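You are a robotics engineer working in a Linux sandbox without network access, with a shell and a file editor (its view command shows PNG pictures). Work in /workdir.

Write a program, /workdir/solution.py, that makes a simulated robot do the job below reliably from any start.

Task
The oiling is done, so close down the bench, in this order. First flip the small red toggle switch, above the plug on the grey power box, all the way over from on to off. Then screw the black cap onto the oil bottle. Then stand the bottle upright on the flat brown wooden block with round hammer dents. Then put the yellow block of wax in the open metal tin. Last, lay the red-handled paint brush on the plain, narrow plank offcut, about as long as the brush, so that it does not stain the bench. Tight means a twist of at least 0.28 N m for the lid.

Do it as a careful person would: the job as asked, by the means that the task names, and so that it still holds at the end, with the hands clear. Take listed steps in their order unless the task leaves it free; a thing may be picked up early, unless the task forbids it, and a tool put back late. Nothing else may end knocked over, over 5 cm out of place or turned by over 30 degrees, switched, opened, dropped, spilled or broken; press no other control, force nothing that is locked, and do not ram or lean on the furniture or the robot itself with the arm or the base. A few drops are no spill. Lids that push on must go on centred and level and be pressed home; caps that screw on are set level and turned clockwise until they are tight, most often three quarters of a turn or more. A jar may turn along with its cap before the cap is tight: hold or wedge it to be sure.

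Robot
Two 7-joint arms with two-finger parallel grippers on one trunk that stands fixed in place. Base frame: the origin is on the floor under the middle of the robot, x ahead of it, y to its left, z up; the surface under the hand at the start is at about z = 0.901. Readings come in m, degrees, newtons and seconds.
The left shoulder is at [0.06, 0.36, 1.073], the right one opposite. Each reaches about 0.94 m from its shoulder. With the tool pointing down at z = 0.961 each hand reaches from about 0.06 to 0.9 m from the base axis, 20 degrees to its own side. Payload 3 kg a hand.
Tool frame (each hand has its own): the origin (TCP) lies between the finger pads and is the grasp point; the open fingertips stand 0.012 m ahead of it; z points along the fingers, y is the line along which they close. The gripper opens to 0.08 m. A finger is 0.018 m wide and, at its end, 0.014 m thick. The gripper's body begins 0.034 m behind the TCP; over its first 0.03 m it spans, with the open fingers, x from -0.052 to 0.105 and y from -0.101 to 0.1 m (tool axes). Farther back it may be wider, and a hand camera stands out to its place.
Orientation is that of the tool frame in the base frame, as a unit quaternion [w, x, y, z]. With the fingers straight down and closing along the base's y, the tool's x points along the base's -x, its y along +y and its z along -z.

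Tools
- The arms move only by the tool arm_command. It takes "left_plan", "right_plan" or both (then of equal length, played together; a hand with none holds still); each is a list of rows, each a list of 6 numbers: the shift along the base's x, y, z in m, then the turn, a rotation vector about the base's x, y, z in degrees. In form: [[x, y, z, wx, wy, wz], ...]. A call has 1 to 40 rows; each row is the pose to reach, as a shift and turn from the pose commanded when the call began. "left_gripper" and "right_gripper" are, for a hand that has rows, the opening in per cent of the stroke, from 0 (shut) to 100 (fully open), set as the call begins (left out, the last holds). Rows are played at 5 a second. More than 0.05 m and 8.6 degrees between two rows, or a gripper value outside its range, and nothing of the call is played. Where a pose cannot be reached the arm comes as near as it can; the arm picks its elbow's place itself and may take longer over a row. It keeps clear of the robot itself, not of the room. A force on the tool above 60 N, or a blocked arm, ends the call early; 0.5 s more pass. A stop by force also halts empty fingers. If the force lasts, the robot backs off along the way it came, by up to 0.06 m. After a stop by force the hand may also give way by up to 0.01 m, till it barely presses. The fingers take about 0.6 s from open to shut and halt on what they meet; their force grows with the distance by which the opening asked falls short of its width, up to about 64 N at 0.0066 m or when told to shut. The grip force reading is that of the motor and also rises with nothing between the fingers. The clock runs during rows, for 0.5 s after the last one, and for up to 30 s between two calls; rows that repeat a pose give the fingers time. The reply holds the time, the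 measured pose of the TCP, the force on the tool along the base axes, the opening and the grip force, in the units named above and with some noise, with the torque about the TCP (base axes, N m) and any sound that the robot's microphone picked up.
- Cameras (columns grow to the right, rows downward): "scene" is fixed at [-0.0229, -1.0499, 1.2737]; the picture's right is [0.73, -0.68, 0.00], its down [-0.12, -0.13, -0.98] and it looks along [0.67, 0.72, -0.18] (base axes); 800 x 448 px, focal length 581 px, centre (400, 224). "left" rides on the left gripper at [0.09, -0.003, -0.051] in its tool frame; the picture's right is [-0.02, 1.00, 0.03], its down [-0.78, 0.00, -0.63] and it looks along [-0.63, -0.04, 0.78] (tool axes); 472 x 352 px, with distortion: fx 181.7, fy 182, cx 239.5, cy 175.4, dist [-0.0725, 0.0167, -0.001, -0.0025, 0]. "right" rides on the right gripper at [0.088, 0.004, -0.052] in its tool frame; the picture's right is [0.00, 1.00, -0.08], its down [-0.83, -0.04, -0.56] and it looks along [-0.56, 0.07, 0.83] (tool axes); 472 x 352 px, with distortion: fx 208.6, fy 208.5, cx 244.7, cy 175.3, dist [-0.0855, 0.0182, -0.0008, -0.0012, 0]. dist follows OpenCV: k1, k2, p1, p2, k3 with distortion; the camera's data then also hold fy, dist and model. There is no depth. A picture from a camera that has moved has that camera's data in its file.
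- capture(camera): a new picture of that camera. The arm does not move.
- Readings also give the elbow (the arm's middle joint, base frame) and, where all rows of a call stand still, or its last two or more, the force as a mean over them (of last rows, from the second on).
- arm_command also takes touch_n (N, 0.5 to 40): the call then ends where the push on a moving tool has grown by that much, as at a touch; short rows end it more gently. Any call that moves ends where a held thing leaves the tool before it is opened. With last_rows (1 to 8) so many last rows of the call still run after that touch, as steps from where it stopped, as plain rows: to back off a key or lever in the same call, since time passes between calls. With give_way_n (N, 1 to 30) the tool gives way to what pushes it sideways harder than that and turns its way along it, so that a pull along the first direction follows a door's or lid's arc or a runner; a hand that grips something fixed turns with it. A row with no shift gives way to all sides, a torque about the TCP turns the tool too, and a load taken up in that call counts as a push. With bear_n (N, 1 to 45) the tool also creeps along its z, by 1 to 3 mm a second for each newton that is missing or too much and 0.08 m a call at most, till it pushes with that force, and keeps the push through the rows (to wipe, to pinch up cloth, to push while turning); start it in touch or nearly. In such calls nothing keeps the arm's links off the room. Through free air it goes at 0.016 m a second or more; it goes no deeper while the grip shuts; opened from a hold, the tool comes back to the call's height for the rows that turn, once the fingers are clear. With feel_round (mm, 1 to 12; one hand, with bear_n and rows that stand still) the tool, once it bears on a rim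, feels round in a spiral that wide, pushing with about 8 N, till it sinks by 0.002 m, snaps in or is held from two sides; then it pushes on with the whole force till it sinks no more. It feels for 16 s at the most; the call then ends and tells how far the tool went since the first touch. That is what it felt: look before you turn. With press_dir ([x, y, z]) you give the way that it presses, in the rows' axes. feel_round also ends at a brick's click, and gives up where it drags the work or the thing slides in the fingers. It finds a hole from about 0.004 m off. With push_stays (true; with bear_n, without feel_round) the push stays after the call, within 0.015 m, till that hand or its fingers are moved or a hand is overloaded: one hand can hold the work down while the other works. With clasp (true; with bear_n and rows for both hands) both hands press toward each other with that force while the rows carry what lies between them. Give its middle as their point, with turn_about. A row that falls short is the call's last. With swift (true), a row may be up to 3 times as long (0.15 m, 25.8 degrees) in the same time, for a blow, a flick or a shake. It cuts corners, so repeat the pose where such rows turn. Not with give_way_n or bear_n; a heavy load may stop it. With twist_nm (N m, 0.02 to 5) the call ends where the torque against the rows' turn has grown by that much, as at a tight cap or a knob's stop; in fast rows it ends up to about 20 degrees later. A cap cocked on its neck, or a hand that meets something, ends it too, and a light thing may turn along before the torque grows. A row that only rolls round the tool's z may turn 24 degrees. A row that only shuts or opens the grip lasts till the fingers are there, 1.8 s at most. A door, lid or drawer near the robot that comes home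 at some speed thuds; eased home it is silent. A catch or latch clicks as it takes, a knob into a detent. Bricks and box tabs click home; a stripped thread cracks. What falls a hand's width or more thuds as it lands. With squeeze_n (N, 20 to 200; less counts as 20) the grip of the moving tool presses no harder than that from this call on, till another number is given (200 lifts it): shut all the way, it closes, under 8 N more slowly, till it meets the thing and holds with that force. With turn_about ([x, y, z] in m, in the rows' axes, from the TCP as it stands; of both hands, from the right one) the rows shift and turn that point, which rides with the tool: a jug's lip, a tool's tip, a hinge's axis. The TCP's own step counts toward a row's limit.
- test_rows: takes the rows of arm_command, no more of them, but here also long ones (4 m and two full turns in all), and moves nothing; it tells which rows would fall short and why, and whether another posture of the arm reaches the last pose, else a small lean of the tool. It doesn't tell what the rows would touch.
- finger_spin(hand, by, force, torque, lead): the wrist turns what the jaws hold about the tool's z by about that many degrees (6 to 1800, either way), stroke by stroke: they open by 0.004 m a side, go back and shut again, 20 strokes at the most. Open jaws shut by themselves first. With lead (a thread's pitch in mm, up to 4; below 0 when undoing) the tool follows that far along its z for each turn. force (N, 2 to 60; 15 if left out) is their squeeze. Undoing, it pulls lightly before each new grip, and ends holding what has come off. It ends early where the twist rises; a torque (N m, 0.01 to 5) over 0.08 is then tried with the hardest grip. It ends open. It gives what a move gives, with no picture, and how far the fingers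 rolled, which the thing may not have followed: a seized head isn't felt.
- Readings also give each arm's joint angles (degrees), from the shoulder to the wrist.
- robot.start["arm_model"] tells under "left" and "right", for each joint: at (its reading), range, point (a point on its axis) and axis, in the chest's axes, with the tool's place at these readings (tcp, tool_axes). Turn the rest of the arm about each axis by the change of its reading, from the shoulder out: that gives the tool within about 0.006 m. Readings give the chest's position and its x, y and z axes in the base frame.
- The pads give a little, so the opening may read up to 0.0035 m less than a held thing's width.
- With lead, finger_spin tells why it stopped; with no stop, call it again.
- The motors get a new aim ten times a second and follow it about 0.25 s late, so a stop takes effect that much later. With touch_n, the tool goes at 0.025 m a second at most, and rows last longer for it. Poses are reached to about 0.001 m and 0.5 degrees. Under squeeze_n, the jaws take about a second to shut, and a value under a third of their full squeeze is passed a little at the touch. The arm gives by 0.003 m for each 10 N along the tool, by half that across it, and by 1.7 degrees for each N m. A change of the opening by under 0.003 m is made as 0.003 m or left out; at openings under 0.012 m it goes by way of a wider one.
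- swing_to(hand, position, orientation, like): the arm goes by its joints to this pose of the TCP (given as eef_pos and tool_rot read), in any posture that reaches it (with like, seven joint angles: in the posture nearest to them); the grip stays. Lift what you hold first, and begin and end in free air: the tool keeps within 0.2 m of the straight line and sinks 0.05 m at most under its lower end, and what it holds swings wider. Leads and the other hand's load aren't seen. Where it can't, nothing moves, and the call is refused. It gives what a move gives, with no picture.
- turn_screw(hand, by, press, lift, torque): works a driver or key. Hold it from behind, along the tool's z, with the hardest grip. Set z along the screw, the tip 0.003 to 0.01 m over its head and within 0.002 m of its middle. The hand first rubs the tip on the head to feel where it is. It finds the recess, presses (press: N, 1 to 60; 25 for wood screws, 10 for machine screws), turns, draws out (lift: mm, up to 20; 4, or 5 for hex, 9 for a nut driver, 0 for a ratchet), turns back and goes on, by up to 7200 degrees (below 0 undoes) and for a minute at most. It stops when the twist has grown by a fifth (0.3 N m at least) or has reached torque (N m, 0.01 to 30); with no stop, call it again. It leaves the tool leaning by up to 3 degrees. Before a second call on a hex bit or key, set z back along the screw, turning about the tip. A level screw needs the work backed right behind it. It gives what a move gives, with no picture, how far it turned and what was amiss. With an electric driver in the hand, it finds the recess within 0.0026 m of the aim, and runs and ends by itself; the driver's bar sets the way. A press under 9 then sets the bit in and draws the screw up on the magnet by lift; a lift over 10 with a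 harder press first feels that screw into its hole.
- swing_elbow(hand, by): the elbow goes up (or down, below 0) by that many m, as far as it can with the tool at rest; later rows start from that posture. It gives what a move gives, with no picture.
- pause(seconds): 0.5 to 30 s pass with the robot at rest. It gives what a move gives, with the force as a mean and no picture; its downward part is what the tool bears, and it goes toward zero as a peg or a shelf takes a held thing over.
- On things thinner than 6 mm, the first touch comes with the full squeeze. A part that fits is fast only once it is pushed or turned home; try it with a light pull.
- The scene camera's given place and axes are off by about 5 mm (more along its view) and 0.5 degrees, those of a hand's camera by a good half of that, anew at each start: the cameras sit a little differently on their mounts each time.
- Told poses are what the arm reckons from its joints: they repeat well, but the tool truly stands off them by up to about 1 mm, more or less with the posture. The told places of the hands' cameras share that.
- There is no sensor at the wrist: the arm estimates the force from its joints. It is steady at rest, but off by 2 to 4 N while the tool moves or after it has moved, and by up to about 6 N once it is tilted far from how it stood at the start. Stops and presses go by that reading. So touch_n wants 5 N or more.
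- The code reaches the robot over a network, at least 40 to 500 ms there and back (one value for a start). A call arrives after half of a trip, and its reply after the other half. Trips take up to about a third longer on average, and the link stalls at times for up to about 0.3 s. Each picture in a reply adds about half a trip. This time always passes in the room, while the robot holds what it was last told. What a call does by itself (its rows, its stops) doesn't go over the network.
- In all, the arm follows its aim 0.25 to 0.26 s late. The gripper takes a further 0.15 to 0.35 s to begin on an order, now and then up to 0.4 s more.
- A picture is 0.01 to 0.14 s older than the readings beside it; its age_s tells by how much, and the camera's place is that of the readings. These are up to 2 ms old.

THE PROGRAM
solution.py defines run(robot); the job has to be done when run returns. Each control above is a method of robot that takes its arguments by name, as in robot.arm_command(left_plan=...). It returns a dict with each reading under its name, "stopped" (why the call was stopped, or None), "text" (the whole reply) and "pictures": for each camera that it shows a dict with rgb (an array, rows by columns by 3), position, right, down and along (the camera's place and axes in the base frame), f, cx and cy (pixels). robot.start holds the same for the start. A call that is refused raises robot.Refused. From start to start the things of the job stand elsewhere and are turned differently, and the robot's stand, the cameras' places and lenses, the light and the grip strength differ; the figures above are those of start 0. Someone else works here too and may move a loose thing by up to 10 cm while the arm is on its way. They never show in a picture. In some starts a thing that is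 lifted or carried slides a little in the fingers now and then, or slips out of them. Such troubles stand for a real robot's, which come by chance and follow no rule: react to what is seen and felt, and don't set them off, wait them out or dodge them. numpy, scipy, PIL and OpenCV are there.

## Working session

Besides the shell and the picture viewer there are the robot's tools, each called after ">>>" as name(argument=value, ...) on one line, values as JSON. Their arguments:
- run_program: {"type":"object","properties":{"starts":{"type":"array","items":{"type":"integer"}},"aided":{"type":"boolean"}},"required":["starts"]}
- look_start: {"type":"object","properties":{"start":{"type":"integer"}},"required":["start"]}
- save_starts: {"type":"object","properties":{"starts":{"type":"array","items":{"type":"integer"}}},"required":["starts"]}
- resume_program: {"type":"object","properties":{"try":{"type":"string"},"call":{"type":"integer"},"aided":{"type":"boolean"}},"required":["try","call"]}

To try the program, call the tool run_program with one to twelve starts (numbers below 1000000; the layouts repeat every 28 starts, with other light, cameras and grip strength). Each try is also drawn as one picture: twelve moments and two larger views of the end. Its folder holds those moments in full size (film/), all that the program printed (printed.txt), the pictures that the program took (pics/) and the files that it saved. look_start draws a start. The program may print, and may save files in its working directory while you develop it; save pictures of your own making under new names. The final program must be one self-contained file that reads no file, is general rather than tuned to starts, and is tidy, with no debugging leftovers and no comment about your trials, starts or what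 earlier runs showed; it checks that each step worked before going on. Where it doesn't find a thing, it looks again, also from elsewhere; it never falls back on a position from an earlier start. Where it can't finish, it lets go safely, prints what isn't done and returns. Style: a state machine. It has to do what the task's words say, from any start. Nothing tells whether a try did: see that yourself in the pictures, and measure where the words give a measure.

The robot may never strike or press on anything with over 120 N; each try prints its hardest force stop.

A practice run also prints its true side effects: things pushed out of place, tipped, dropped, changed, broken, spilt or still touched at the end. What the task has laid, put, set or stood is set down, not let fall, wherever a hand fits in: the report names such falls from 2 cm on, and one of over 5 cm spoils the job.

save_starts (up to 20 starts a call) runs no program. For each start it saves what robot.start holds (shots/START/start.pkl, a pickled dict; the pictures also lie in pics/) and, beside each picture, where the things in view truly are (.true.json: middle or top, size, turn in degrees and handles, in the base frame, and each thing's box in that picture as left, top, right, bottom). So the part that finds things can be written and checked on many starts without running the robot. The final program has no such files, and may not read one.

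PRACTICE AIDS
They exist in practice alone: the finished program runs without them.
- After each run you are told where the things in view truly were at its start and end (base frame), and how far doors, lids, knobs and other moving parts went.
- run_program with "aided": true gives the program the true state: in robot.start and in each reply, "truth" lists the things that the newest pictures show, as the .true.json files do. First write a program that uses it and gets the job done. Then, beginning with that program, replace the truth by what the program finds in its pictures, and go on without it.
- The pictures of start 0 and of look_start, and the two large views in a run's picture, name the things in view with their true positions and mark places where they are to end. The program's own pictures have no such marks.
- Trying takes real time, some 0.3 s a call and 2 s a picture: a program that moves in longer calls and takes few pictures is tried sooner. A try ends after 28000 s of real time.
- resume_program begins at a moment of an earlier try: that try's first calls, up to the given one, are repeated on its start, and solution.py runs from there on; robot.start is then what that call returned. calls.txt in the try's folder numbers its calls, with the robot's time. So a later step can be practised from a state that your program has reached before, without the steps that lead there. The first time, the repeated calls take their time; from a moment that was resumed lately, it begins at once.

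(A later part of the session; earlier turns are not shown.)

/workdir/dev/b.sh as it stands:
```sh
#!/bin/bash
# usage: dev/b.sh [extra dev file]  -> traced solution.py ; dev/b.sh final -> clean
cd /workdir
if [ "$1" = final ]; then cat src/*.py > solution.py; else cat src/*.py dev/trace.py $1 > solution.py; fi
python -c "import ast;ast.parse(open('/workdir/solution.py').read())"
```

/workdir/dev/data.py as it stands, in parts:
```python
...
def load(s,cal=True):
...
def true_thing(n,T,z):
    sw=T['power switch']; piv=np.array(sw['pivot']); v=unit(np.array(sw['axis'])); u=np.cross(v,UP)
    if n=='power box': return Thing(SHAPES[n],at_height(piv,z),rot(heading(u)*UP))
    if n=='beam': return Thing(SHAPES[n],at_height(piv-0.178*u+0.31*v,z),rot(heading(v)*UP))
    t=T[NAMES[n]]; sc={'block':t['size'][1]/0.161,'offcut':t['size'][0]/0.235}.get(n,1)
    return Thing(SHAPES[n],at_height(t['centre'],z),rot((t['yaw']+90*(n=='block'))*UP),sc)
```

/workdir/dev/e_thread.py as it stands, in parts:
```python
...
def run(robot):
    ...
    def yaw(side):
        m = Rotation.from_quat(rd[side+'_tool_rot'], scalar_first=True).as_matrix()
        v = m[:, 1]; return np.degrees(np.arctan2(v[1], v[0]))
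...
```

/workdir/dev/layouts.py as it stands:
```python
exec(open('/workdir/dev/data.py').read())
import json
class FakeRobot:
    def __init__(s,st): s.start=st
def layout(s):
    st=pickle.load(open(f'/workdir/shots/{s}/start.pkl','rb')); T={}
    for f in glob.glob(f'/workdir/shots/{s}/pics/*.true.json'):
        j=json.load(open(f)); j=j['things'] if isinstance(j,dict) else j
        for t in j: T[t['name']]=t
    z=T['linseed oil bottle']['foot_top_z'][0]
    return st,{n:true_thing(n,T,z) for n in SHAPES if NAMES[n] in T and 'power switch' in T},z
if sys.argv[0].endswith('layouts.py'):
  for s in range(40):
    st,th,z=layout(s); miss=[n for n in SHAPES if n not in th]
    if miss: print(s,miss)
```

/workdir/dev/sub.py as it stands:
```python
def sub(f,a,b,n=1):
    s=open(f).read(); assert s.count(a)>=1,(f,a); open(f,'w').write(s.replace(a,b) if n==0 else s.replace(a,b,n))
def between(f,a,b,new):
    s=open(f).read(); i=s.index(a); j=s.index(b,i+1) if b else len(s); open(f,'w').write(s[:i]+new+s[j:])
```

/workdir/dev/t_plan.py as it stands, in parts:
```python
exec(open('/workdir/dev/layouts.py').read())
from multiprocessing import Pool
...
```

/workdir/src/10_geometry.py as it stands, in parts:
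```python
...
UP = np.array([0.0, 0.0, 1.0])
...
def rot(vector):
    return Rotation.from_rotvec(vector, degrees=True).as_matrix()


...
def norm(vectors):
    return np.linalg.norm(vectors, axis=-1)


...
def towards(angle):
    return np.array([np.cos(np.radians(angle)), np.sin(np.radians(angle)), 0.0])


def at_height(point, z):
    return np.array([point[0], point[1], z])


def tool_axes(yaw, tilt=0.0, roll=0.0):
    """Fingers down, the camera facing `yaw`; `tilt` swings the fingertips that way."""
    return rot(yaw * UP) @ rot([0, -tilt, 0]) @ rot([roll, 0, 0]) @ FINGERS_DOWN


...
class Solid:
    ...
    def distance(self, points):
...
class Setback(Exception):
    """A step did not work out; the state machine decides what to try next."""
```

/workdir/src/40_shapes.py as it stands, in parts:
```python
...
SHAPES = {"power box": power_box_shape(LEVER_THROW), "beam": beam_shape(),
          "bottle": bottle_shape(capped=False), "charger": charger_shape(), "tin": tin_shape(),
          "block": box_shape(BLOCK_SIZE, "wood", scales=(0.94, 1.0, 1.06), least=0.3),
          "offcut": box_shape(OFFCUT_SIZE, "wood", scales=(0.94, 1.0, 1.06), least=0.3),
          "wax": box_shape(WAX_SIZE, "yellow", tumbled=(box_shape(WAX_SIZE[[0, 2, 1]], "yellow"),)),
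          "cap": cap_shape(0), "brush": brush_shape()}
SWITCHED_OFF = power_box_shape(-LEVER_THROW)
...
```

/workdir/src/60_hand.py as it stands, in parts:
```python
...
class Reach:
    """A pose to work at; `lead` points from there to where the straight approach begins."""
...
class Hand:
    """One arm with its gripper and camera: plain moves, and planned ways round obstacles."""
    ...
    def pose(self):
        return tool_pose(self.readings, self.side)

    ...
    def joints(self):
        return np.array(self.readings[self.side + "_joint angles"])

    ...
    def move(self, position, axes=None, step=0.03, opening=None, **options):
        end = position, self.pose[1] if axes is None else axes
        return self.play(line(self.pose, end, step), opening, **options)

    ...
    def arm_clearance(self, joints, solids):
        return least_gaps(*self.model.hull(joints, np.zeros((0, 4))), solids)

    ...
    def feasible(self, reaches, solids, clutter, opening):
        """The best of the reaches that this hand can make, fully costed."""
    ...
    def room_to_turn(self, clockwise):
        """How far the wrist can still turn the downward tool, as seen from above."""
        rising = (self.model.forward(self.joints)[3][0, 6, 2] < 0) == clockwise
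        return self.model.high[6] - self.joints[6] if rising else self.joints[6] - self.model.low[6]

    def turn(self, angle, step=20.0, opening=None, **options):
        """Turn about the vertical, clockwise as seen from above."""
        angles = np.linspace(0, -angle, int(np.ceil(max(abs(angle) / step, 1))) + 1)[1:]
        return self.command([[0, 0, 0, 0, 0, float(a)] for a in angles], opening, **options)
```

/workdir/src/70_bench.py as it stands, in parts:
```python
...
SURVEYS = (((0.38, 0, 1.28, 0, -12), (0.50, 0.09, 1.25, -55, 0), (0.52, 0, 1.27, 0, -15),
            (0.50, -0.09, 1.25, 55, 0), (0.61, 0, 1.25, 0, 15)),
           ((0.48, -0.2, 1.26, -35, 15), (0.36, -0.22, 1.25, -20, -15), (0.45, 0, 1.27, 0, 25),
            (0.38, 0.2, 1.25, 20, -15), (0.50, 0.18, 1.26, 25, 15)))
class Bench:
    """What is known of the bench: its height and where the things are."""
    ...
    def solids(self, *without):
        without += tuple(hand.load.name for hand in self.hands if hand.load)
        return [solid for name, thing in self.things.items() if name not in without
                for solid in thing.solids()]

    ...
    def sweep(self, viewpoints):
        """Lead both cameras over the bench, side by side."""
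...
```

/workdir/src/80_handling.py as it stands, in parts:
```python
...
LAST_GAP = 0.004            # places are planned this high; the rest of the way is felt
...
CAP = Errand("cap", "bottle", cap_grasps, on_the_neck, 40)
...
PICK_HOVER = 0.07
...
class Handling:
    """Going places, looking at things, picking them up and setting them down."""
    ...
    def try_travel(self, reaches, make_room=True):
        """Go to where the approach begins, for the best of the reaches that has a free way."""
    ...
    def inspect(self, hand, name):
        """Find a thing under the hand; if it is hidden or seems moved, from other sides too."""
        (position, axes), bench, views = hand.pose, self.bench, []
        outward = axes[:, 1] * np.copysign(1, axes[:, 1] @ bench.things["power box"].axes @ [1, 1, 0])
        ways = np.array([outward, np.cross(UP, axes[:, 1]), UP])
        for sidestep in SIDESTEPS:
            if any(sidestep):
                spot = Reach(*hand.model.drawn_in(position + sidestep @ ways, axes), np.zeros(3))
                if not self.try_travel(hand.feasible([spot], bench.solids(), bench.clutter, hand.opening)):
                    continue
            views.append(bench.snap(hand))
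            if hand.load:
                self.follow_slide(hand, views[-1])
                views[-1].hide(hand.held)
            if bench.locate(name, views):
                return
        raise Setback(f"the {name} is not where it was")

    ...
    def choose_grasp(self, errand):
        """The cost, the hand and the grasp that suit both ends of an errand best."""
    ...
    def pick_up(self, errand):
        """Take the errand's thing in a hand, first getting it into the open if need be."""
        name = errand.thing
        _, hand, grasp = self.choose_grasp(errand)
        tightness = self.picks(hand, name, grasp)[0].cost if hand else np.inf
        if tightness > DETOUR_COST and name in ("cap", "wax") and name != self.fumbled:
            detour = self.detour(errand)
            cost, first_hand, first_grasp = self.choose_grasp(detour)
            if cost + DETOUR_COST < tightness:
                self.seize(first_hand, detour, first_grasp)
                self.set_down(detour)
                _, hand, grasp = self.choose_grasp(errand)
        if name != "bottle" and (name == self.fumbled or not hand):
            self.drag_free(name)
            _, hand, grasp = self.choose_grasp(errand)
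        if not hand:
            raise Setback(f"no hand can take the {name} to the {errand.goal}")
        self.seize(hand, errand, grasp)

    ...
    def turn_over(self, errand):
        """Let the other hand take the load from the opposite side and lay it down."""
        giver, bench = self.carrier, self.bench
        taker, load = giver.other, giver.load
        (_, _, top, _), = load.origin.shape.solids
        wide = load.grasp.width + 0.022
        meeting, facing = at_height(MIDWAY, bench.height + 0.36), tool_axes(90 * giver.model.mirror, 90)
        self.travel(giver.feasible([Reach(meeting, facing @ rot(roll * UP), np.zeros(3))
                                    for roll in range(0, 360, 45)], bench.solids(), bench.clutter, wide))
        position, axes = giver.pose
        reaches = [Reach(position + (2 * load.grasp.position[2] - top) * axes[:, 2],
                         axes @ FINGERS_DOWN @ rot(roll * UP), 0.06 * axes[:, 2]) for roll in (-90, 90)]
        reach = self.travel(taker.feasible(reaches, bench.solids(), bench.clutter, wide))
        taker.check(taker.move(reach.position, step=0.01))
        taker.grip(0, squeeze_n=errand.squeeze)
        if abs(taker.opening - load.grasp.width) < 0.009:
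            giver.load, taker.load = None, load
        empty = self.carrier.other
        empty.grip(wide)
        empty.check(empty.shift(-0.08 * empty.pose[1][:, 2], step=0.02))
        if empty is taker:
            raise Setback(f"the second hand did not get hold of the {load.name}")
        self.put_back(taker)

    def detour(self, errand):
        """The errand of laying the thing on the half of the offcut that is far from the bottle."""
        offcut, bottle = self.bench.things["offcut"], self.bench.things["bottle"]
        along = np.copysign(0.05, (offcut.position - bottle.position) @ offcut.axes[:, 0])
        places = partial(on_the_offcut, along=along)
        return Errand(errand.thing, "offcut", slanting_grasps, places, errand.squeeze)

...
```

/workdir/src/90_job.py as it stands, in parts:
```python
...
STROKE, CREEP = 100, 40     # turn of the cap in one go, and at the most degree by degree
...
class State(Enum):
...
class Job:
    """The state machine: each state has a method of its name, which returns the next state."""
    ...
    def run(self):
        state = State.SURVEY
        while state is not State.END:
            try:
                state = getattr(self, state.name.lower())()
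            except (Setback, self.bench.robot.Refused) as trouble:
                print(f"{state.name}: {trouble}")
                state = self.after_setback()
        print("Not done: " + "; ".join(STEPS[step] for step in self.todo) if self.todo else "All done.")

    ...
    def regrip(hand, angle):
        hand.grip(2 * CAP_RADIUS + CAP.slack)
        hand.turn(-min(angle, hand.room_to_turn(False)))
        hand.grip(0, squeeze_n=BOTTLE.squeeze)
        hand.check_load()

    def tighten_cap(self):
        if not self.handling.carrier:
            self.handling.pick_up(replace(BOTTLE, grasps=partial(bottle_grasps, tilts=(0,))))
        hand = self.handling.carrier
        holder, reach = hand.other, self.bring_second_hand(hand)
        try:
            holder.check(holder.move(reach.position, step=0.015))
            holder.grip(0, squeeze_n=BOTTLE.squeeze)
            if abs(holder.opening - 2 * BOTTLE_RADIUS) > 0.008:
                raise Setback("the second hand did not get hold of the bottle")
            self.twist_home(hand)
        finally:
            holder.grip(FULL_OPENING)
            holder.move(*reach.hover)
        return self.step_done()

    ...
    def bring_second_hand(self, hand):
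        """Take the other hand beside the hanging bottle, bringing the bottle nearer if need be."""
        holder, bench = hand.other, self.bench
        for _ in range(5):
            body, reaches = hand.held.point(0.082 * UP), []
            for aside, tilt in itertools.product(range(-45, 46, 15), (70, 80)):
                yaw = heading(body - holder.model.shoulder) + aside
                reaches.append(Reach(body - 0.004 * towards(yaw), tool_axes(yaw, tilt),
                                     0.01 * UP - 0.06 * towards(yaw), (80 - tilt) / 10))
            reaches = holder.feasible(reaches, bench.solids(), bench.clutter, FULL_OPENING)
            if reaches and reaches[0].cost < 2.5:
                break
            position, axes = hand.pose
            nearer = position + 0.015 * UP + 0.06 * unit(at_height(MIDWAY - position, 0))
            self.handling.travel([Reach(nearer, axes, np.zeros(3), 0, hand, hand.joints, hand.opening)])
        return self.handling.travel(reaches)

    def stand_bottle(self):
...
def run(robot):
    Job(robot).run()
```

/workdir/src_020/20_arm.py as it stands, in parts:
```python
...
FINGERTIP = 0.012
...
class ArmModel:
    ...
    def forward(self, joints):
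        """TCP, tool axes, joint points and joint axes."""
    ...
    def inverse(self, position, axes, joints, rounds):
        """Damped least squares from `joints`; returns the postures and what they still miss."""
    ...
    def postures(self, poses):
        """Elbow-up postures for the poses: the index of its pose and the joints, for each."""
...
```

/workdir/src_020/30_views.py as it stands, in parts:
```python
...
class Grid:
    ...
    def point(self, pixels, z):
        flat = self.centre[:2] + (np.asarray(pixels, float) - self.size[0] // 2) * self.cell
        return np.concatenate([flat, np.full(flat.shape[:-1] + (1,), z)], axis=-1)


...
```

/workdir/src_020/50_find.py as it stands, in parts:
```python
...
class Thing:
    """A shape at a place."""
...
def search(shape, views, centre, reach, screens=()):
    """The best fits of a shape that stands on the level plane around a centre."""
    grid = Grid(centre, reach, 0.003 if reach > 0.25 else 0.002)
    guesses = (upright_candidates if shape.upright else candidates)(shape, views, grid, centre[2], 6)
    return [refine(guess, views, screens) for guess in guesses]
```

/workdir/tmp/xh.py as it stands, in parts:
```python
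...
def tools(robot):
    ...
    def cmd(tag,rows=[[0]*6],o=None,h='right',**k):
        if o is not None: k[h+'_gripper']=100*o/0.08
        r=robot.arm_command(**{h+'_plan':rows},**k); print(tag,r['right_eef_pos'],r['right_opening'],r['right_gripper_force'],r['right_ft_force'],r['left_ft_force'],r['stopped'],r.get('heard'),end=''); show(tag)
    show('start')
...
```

```bash
cd /workdir && cat > dev/kin.py <<'EOF'
# kinematic dry run of the whole state machine on saved starts: python dev/kin.py START[:noise seed]...
exec(open('/workdir/dev/layouts.py').read())
from multiprocessing import Pool
import builtins
V,T,z,m,mid=load(1); CY=true_thing('charger',T,z).yaw-true_thing('power box',T,z).yaw; del V
OUT=[]
def print(*a): OUT.append(' '.join(map(str,a)))
class Kin:
    class Refused(Exception): pass
    def __init__(s,st): s.start=st; s.n=0; s.gap=1
    def put(s,h,q):
        p,R,*_=h.model.forward(q)
        if s.job.bench.height:
            g=h.arm_clearance(q,s.job.bench.solids()+s.job.bench.clutter)[0]
            if g<s.gap: s.gap,s.where=g,(s.job.todo or [State.END])[0].name
        return {h.side+'_eef_pos':p[0],h.side+'_tool_rot':Rotation.from_matrix(R[0]).as_quat(scalar_first=True),h.side+'_joint angles':q,'stopped':None}
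    def arm_command(s,**a):
        out={}; s.n+=1
        for h in s.job.hands:
            if h.side+'_plan' in a:
                (p,R),q=h.pose,h.joints
                for r in a[h.side+'_plan']: q=h.model.inverse(p+r[:3],rot(r[3:])@R,q,25)[0][0]
                out.update(s.put(h,q))
                if h.side+'_gripper' in a:
                    o=a[h.side+'_gripper']*0.0008
                    if 'squeeze_n' in a:
                        f=sys._getframe(4); o=f.f_locals['grasp'].width if f.f_code.co_name=='seize' else 0.063 if f.f_code.co_name=='tighten_cap' else 0.031
                    out[h.side+'_opening']=o
        return out
    def swing_to(s,hand,position,orientation,like):
        h=s.job.hands[hand=='right']; return s.put(h,h.model.inverse(np.array(position),Rotation.from_quat(orientation,scalar_first=True).as_matrix(),like,40)[0][0])
    def swing_elbow(s,hand,by):
        h=s.job.hands[hand=='right']; i,P=h.model.postures([h.pose]); P=[p for p in P if abs(p[6]-h.joints[6])<60 and h.model.forward(p)[2][0,3,2]>h.model.forward(h.joints)[2][0,3,2]]
        return s.put(h,P[0]) if P else {}
class NoView:
    def hide(s,t): pass
Bench.snap=lambda s,h: NoView(); Bench.locate=lambda *a: True; Handling.follow_slide=staticmethod(lambda *a: None); Job.cap_is_upside_down=lambda *a: False
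def refine(t,*a,**k): return replace(t,score=t.position[2]+(t.shape is SWITCHED_OFF))
def _feel(s,position,beyond=0.0): s.move(position-min(beyond,0.004)*UP,step=0.01); return beyond>0
Hand.feel=_feel
def _tw(s,h):
    if h.room_to_turn(True)<70: s.regrip(h,STROKE)
    h.turn(RNG.uniform(0,min(60,h.room_to_turn(True))))
Job.twist_home=_tw
def _survey(s,shapes):
    s.sweep(SURVEYS[0]); s.height=s.robot.z
    for n in shapes: s.things.setdefault(n,s.robot.th[n])
Bench.survey=_survey
def _arr(s,e): return e.thing in s.bench.handled and norm((s.bench.things[e.thing].position-s.bench.things[e.goal].position)[:2])<0.04
Job.has_arrived=_arr
def note(cls,name):
    f=getattr(cls,name)
    def w(*a,**k): print('['+name+']'); return f(*a,**k)
    setattr(cls,name,w)
note(Handling,'put_back'); note(Handling,'drag_free')
_sd=Handling.set_down
def _set(s,e):
    if e.grasps is slanting_grasps: print('[detour %s]'%e.thing)
    _sd(s,e)
Handling.set_down=_set
_hi=Handling.home_in
def _home(s,n,plan):
    r=_hi(s,n,plan)
    if n=='power box' and r.opening: print('[open finger]')
    if r.cost>4.5: print('[%s cost %.1f]'%(n,r.cost))
    return r
Handling.home_in=_home
def f(arg):
    global RNG
    s,*seed=map(int,arg.split(':')); OUT.clear(); t=time.time(); RNG=np.random.default_rng([s,*seed])
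    try:
        st,th,z=layout(s); b=th['power box']; th['charger']=Thing(SHAPES['charger'],b.point([-0.208,0.080,0]),b.axes@rot(CY*UP))
        if set(SHAPES)-set(th): return '%s L%d skipped, no truth of %s'%(arg,s%28,set(SHAPES)-set(th))
        if seed:
            n=RNG.choice(['cap','bottle','wax','brush','tin','block','offcut']); o=th[n]; others=[x for k,v in th.items() if k!=n for x in v.solids()]
            for _ in range(200):
                c=replace(o,position=o.position+RNG.uniform(0.04,0.1)*towards(RNG.uniform(0,360)))
                if min(x.distance(c.outline).min() for x in others)>0.01: th[n]=c; print('moved',n,np.round((c.position-o.position)[:2]*100)); break
        rb=Kin(st); rb.th,rb.z=th,z; rb.job=Job(rb); rb.job.run()
        if rb.gap<0.02: print('gap %.3f %s'%(rb.gap,rb.where))
    except Exception as e:
        import traceback; print(traceback.format_exc()[-300:])
    return '%s L%d %s'%(arg,s%28,' '.join(o for i,o in enumerate(OUT) if o not in OUT[:i] and o!='All done.')[:260])
if sys.argv[0].endswith('kin.py'):
    for o in Pool(2).imap(f,sys.argv[1:]): builtins.print(o,flush=True)
EOF
time python dev/kin.py 4 32 1012 1040 10 1018
```

```text
4 L4 [open finger] STAND_BOTTLE: the bottle is not in its place
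32 L4 skipped, no truth of {'cap'}
1012 L4 skipped, no truth of {'cap'}
1040 L4 skipped, no truth of {'cap'}
10 L10 skipped, no truth of {'cap'}
1018 L10 [put_back]
real	0m6.389s
user	0m10.173s
sys	0m0.357s
```

```bash
cd /workdir && cat > tmp/e.py <<'EOF'
exec(open('/workdir/dev/sub.py').read())
K='/workdir/dev/kin.py'
sub(K,"e.thing in s.bench.handled and ","")
sub(K,"def f(arg):","""SEEN={}
for d in glob.glob('/workdir/runs/0[12][0-9]_*/states.pkl')+glob.glob('/workdir/runs/038_*/states.pkl'):
    k=pickle.load(open(d,'rb'))
    if k and 'power box' in k[0]['things'] and int(re.search(r'runs/(\\d+)',d).group(1)) not in range(21,38):
        b=k[0]['things']['power box']
        for n,t in k[0]['things'].items(): SEEN.setdefault((int(re.search(r'start(\\d+)',d).group(1))%28,n),[]).append(((t[0]-b[0])@b[1],b[1].T@t[1],t[2]))
def f(arg):""")
sub(K,"        if set(SHAPES)-set(th): return","""        for n in set(SHAPES)-set(th):
            L=SEEN.get((s%28,n))
            if L: p,R,sc=L[RNG.integers(len(L))]; th[n]=Thing(SHAPES[n],at_height(b.point(p),z),b.axes@R,sc)
        if set(SHAPES)-set(th): return""")
EOF
python tmp/e.py; time python dev/kin.py $(seq 0 39) $(seq 1008 1107) > tmp/kin.txt; awk 'NF>2' tmp/kin.txt | sort -t L -k2 -n | grep -v "^[0-9]* L[0-9]* \(\[detour ...\] *\)*$"; grep -c detour tmp/kin.txt
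```

```text
2 L2 gap 0.019 SEAT_CAP
1012 L4 [open finger] [put_back]
1040 L4 [open finger] [put_back]
1068 L4 [open finger]
1096 L4 [open finger] TIGHTEN_CAP: there is no free way to the work [put_back]
32 L4 [open finger] [put_back]
4 L4 [open finger]
1100 L8 [drag_free] SEAT_CAP: there is no free way to the work Not done: put the cap on the bottle; screw the cap tight; stand the bottle on the block; put the wax in the tin; lay the brush on the offcut
10 L10 [detour cap] [put_back]
1018 L10 [put_back]
1046 L10 [put_back]
1074 L10 [detour cap] [put_back]
1102 L10 [detour cap] [put_back]
38 L10 [put_back]
1019 L11 [open finger]
1047 L11 [open finger]
1075 L11 [open finger]
11 L11 [open finger]
1103 L11 [open finger]
39 L11 [open finger] [detour cap]
14 L14 [drag_free] SEAT_CAP: no hand can take the cap to the bottle [detour cap] [detour wax]
1024 L16 [put_back]
1052 L16 [detour cap] [put_back]
1080 L16 [put_back]
16 L16 [detour cap] [put_back]
1030 L22 [open finger]
1058 L22 [open finger]
1086 L22 [open finger]
22 L22 [open finger]
37
real	7m39.919s
user	14m59.718s
sys	0m0.484s
```

```bash
cd /workdir && cat > tmp/k1.py <<'EOF'
exec(open('/workdir/dev/kin.py').read())
np.set_printoptions(precision=3)
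import traceback
_t=Handling.travel
def travel(s,reaches):
    try: return _t(s,reaches)
    except Setback:
        builtins.print('<'.join(f.name for f in traceback.extract_stack()[::-1][1:6]),len(reaches),[(r.hand.side,round(r.cost,1)) for r in reaches[:4]])
        builtins.print({n:(t.position[:2],round(t.yaw)) for n,t in s.bench.things.items()}, s.bench.height)
        for h in s.hands: builtins.print(h.pose[0],np.round(h.joints),h.load and h.load.name)
        global S,RE; S,RE=s,reaches
        raise KeyboardInterrupt
Handling.travel=travel
for a in sys.argv[1:]:
    try: f(a)
    except KeyboardInterrupt: builtins.print(OUT, 'cap truth','cap' in layout(int(a.split(':')[0]))[1])
EOF
python tmp/k1.py 1100 1096; python - <<'EOF'
import cv2
a=cv2.imread('/workdir/shots/1100/pics/000_scene.png'); cv2.imwrite('/workdir/tmp/a.png',cv2.resize(a,None,fx=1.6,fy=1.6,interpolation=cv2.INTER_CUBIC))
EOF
```

```text
home_in<_home<drag_free<w<pick_up 0 []
{'power box': (array([ 0.802, -0.673]), -44), 'beam': (array([ 0.888, -0.326]), 46), 'bottle': (array([ 0.543, -0.265]), -64), 'charger': (array([ 0.707, -0.471]), -44), 'tin': (array([ 0.891, -0.432]), -165), 'block': (array([ 0.578, -0.002]), -135), 'offcut': (array([ 0.434, -0.189]), 44), 'wax': (array([ 0.644, -0.36 ]), -125), 'cap': (array([ 0.53 , -0.305]), -5), 'brush': (array([ 0.565, -0.505]), -41)} 0.903
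[0.367 0.798 1.338] [-55.   1.  -0.  78.   0. 101. -55.] None
[ 0.75  -0.623  1.15 ] [ -49.   17.   32.  103. -104.   28.  107.] None
['[drag_free]'] cap truth False
bring_second_hand<tighten_cap<run<f<<module> 5 [('right', np.float64(0.8)), ('right', np.float64(0.9)), ('right', np.float64(0.9)), ('right', np.float64(1.3))]
{'power box': (array([1.006, 0.201]), 2), 'beam': (array([0.819, 0.506]), 92), 'bottle': (array([0.408, 0.302]), -174), 'charger': (array([0.796, 0.275]), 2), 'tin': (array([0.826, 0.454]), 30), 'block': (array([0.452, 0.513]), -62), 'offcut': (array([0.336, 0.156]), -163), 'wax': (array([0.646, 0.214]), 110), 'brush': (array([0.784, 0.148]), 1)} 0.899
[0.408 0.302 1.121] [-27. -43.  30. 145.  21.  75. -35.] bottle
[ 0.367 -0.798  1.338] [ -4.   1. -52.  78.   1. 101. -56.] None
['[open finger]'] cap truth True
```

View /workdir/tmp/a.png

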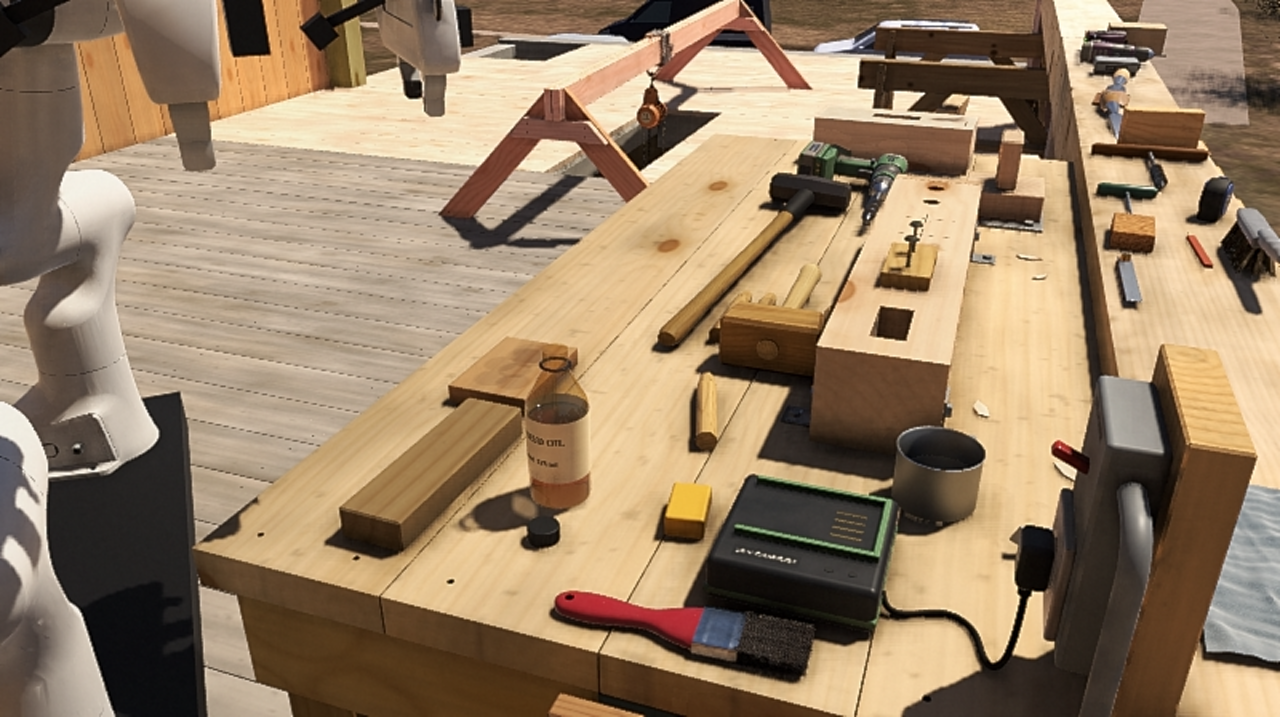

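```bash
cd /workdir && cat > tmp/e.py <<'EOF'
exec(open('/workdir/dev/sub.py').read())
J='/workdir/src/90_job.py'
sub(J,'''        for _ in range(5):
            body, reaches''','''        for price in (2.5, 2.5, 2.5, 3, 4, np.inf):
            body, reaches''')
sub(J,'''            if reaches and reaches[0].cost < 2.5:
                break
''','''            reach = self.handling.try_travel([reach for reach in reaches if reach.cost < price])
            if reach:
                return reach
''')
sub(J,'''        return self.handling.travel(reaches)
''','''        raise Setback("the second hand does not get to the bottle")
''')
K='/workdir/dev/kin.py'
sub(K,"if L: p,R,sc","""if L and n=='cap': L=[l for l in L if norm((b.point(l[0])-th['bottle'].position)[:2])>0.058]
            if L: p,R,sc""")
EOF
python tmp/e.py; python dev/kin.py 1096 1100; cat > tmp/k2.py <<'EOF'
exec(open('/workdir/dev/kin.py').read())
np.set_printoptions(precision=3)
D=[]
for s in [*range(40),*range(1008,1108)]:
    th=layout(s)[1]
    if 'cap' in th: D.append((round(float(norm(th['cap'].position-th['bottle'].position)),3),s))
for d in glob.glob('/workdir/runs/020_*/states.pkl')+glob.glob('/workdir/runs/038_*/states.pkl'):
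    k=pickle.load(open(d,'rb'))[0]['things']; D.append((round(float(norm(k['cap'][0]-k['bottle'][0])),3),d[-14:-11]))
builtins.print(len(D),sorted(D,key=lambda d:d[0])[:14])
for s in (8,14):
  st,th,z=layout(s); b=th['power box']; th['charger']=Thing(SHAPES['charger'],b.point([-0.208,0.080,0]),b.axes@rot(CY*UP))
  rb=Kin(st); J=rb.job=Job(rb); J.bench.height=z; J.bench.things=th; W=J.handling
  for d in (0.05,0.055,0.06,0.07):
    row=[]
    for a in range(0,360,60):
        th['cap']=Thing(SHAPES['cap'],th['bottle'].position+d*towards(a),np.eye(3))
        spot=th['cap'].solids()[0].top+LAST_GAP*UP
        R=[Reach(spot - FINGERTIP * axes[:, 2], axes, PICK_HOVER * UP, 2 * abs(axes[2, 0])) for axes in [tool_axes(yaw, tilt) for yaw in range(0, 360, 15) for tilt in (0, 15, -30)]]
        pr=[r.cost for h in J.hands for r in h.feasible(R,J.bench.solids('cap'),J.bench.clutter,0)]
        row.append('%.1f/%.1f'%(W.choose_grasp(W.detour(CAP))[0],min(pr+[np.inf])))
    builtins.print(s,d,row)
EOF
python tmp/k2.py
```

```text
1096 L4 [open finger] gap 0.010 TIGHTEN_CAP
1100 L8 [detour cap] [detour wax]
103 [(0.076, 1022), (0.076, 1078), (0.076, 1106), (0.076, '126'), (0.077, '120'), (0.078, 8), (0.078, 36), (0.078, 1016), (0.078, 1044), (0.082, 30), (0.082, 1010), (0.082, 1066), (0.082, '114'), (0.097, '107')]
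8 0.05 ['inf/inf', 'inf/inf', 'inf/inf', 'inf/inf', 'inf/inf', 'inf/inf']
8 0.055 ['inf/inf', 'inf/inf', 'inf/inf', 'inf/inf', 'inf/inf', 'inf/inf']
8 0.06 ['inf/inf', 'inf/inf', 'inf/inf', 'inf/inf', 'inf/inf', 'inf/inf']
8 0.07 ['5.1/2.5', '4.1/2.6', 'inf/2.6', '6.5/2.6', '4.2/2.5', '5.7/2.5']
14 0.05 ['inf/inf', 'inf/inf', 'inf/inf', 'inf/inf', 'inf/inf', 'inf/inf']
14 0.055 ['inf/inf', 'inf/inf', 'inf/inf', 'inf/inf', 'inf/inf', 'inf/inf']
14 0.06 ['inf/inf', 'inf/inf', 'inf/inf', 'inf/inf', 'inf/inf', 'inf/inf']
14 0.07 ['4.9/2.6', '4.1/2.6', 'inf/2.5', '4.0/2.6', '4.0/2.5', 'inf/inf']
```

```bash
cd /workdir && dev/b.sh && grep -l "slipped" runs/*/printed.txt | tr '\n' ' '; echo; grep -h "slipped" runs/01*/printed.txt runs/020*/printed.txt runs/038*/printed.txt | sort | uniq -c; ls -d runs/01[2-9]* runs/020* runs/038* | wc -l
```

```text
runs/012_start0/printed.txt runs/015_start8/printed.txt runs/018_start17/printed.txt runs/018_start24/printed.txt runs/018_start36/printed.txt runs/021_start0/printed.txt runs/021_start1/printed.txt runs/021_start2/printed.txt runs/021_start3/printed.txt runs/021_start5/printed.txt runs/021_start6/printed.txt runs/021_start7/printed.txt runs/021_start9/printed.txt runs/022_start1/printed.txt runs/023_start2/printed.txt runs/024_start10/printed.txt runs/024_start11/printed.txt runs/024_start12/printed.txt runs/024_start13/printed.txt runs/024_start14/printed.txt runs/024_start15/printed.txt runs/024_start2/printed.txt runs/024_start9/printed.txt 
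      1 LAY_BRUSH: the brush slipped out of the fingers
      3 RECOVER: the brush slipped out of the fingers
      1 STAND_BOTTLE: the bottle slipped out of the fingers
86
```

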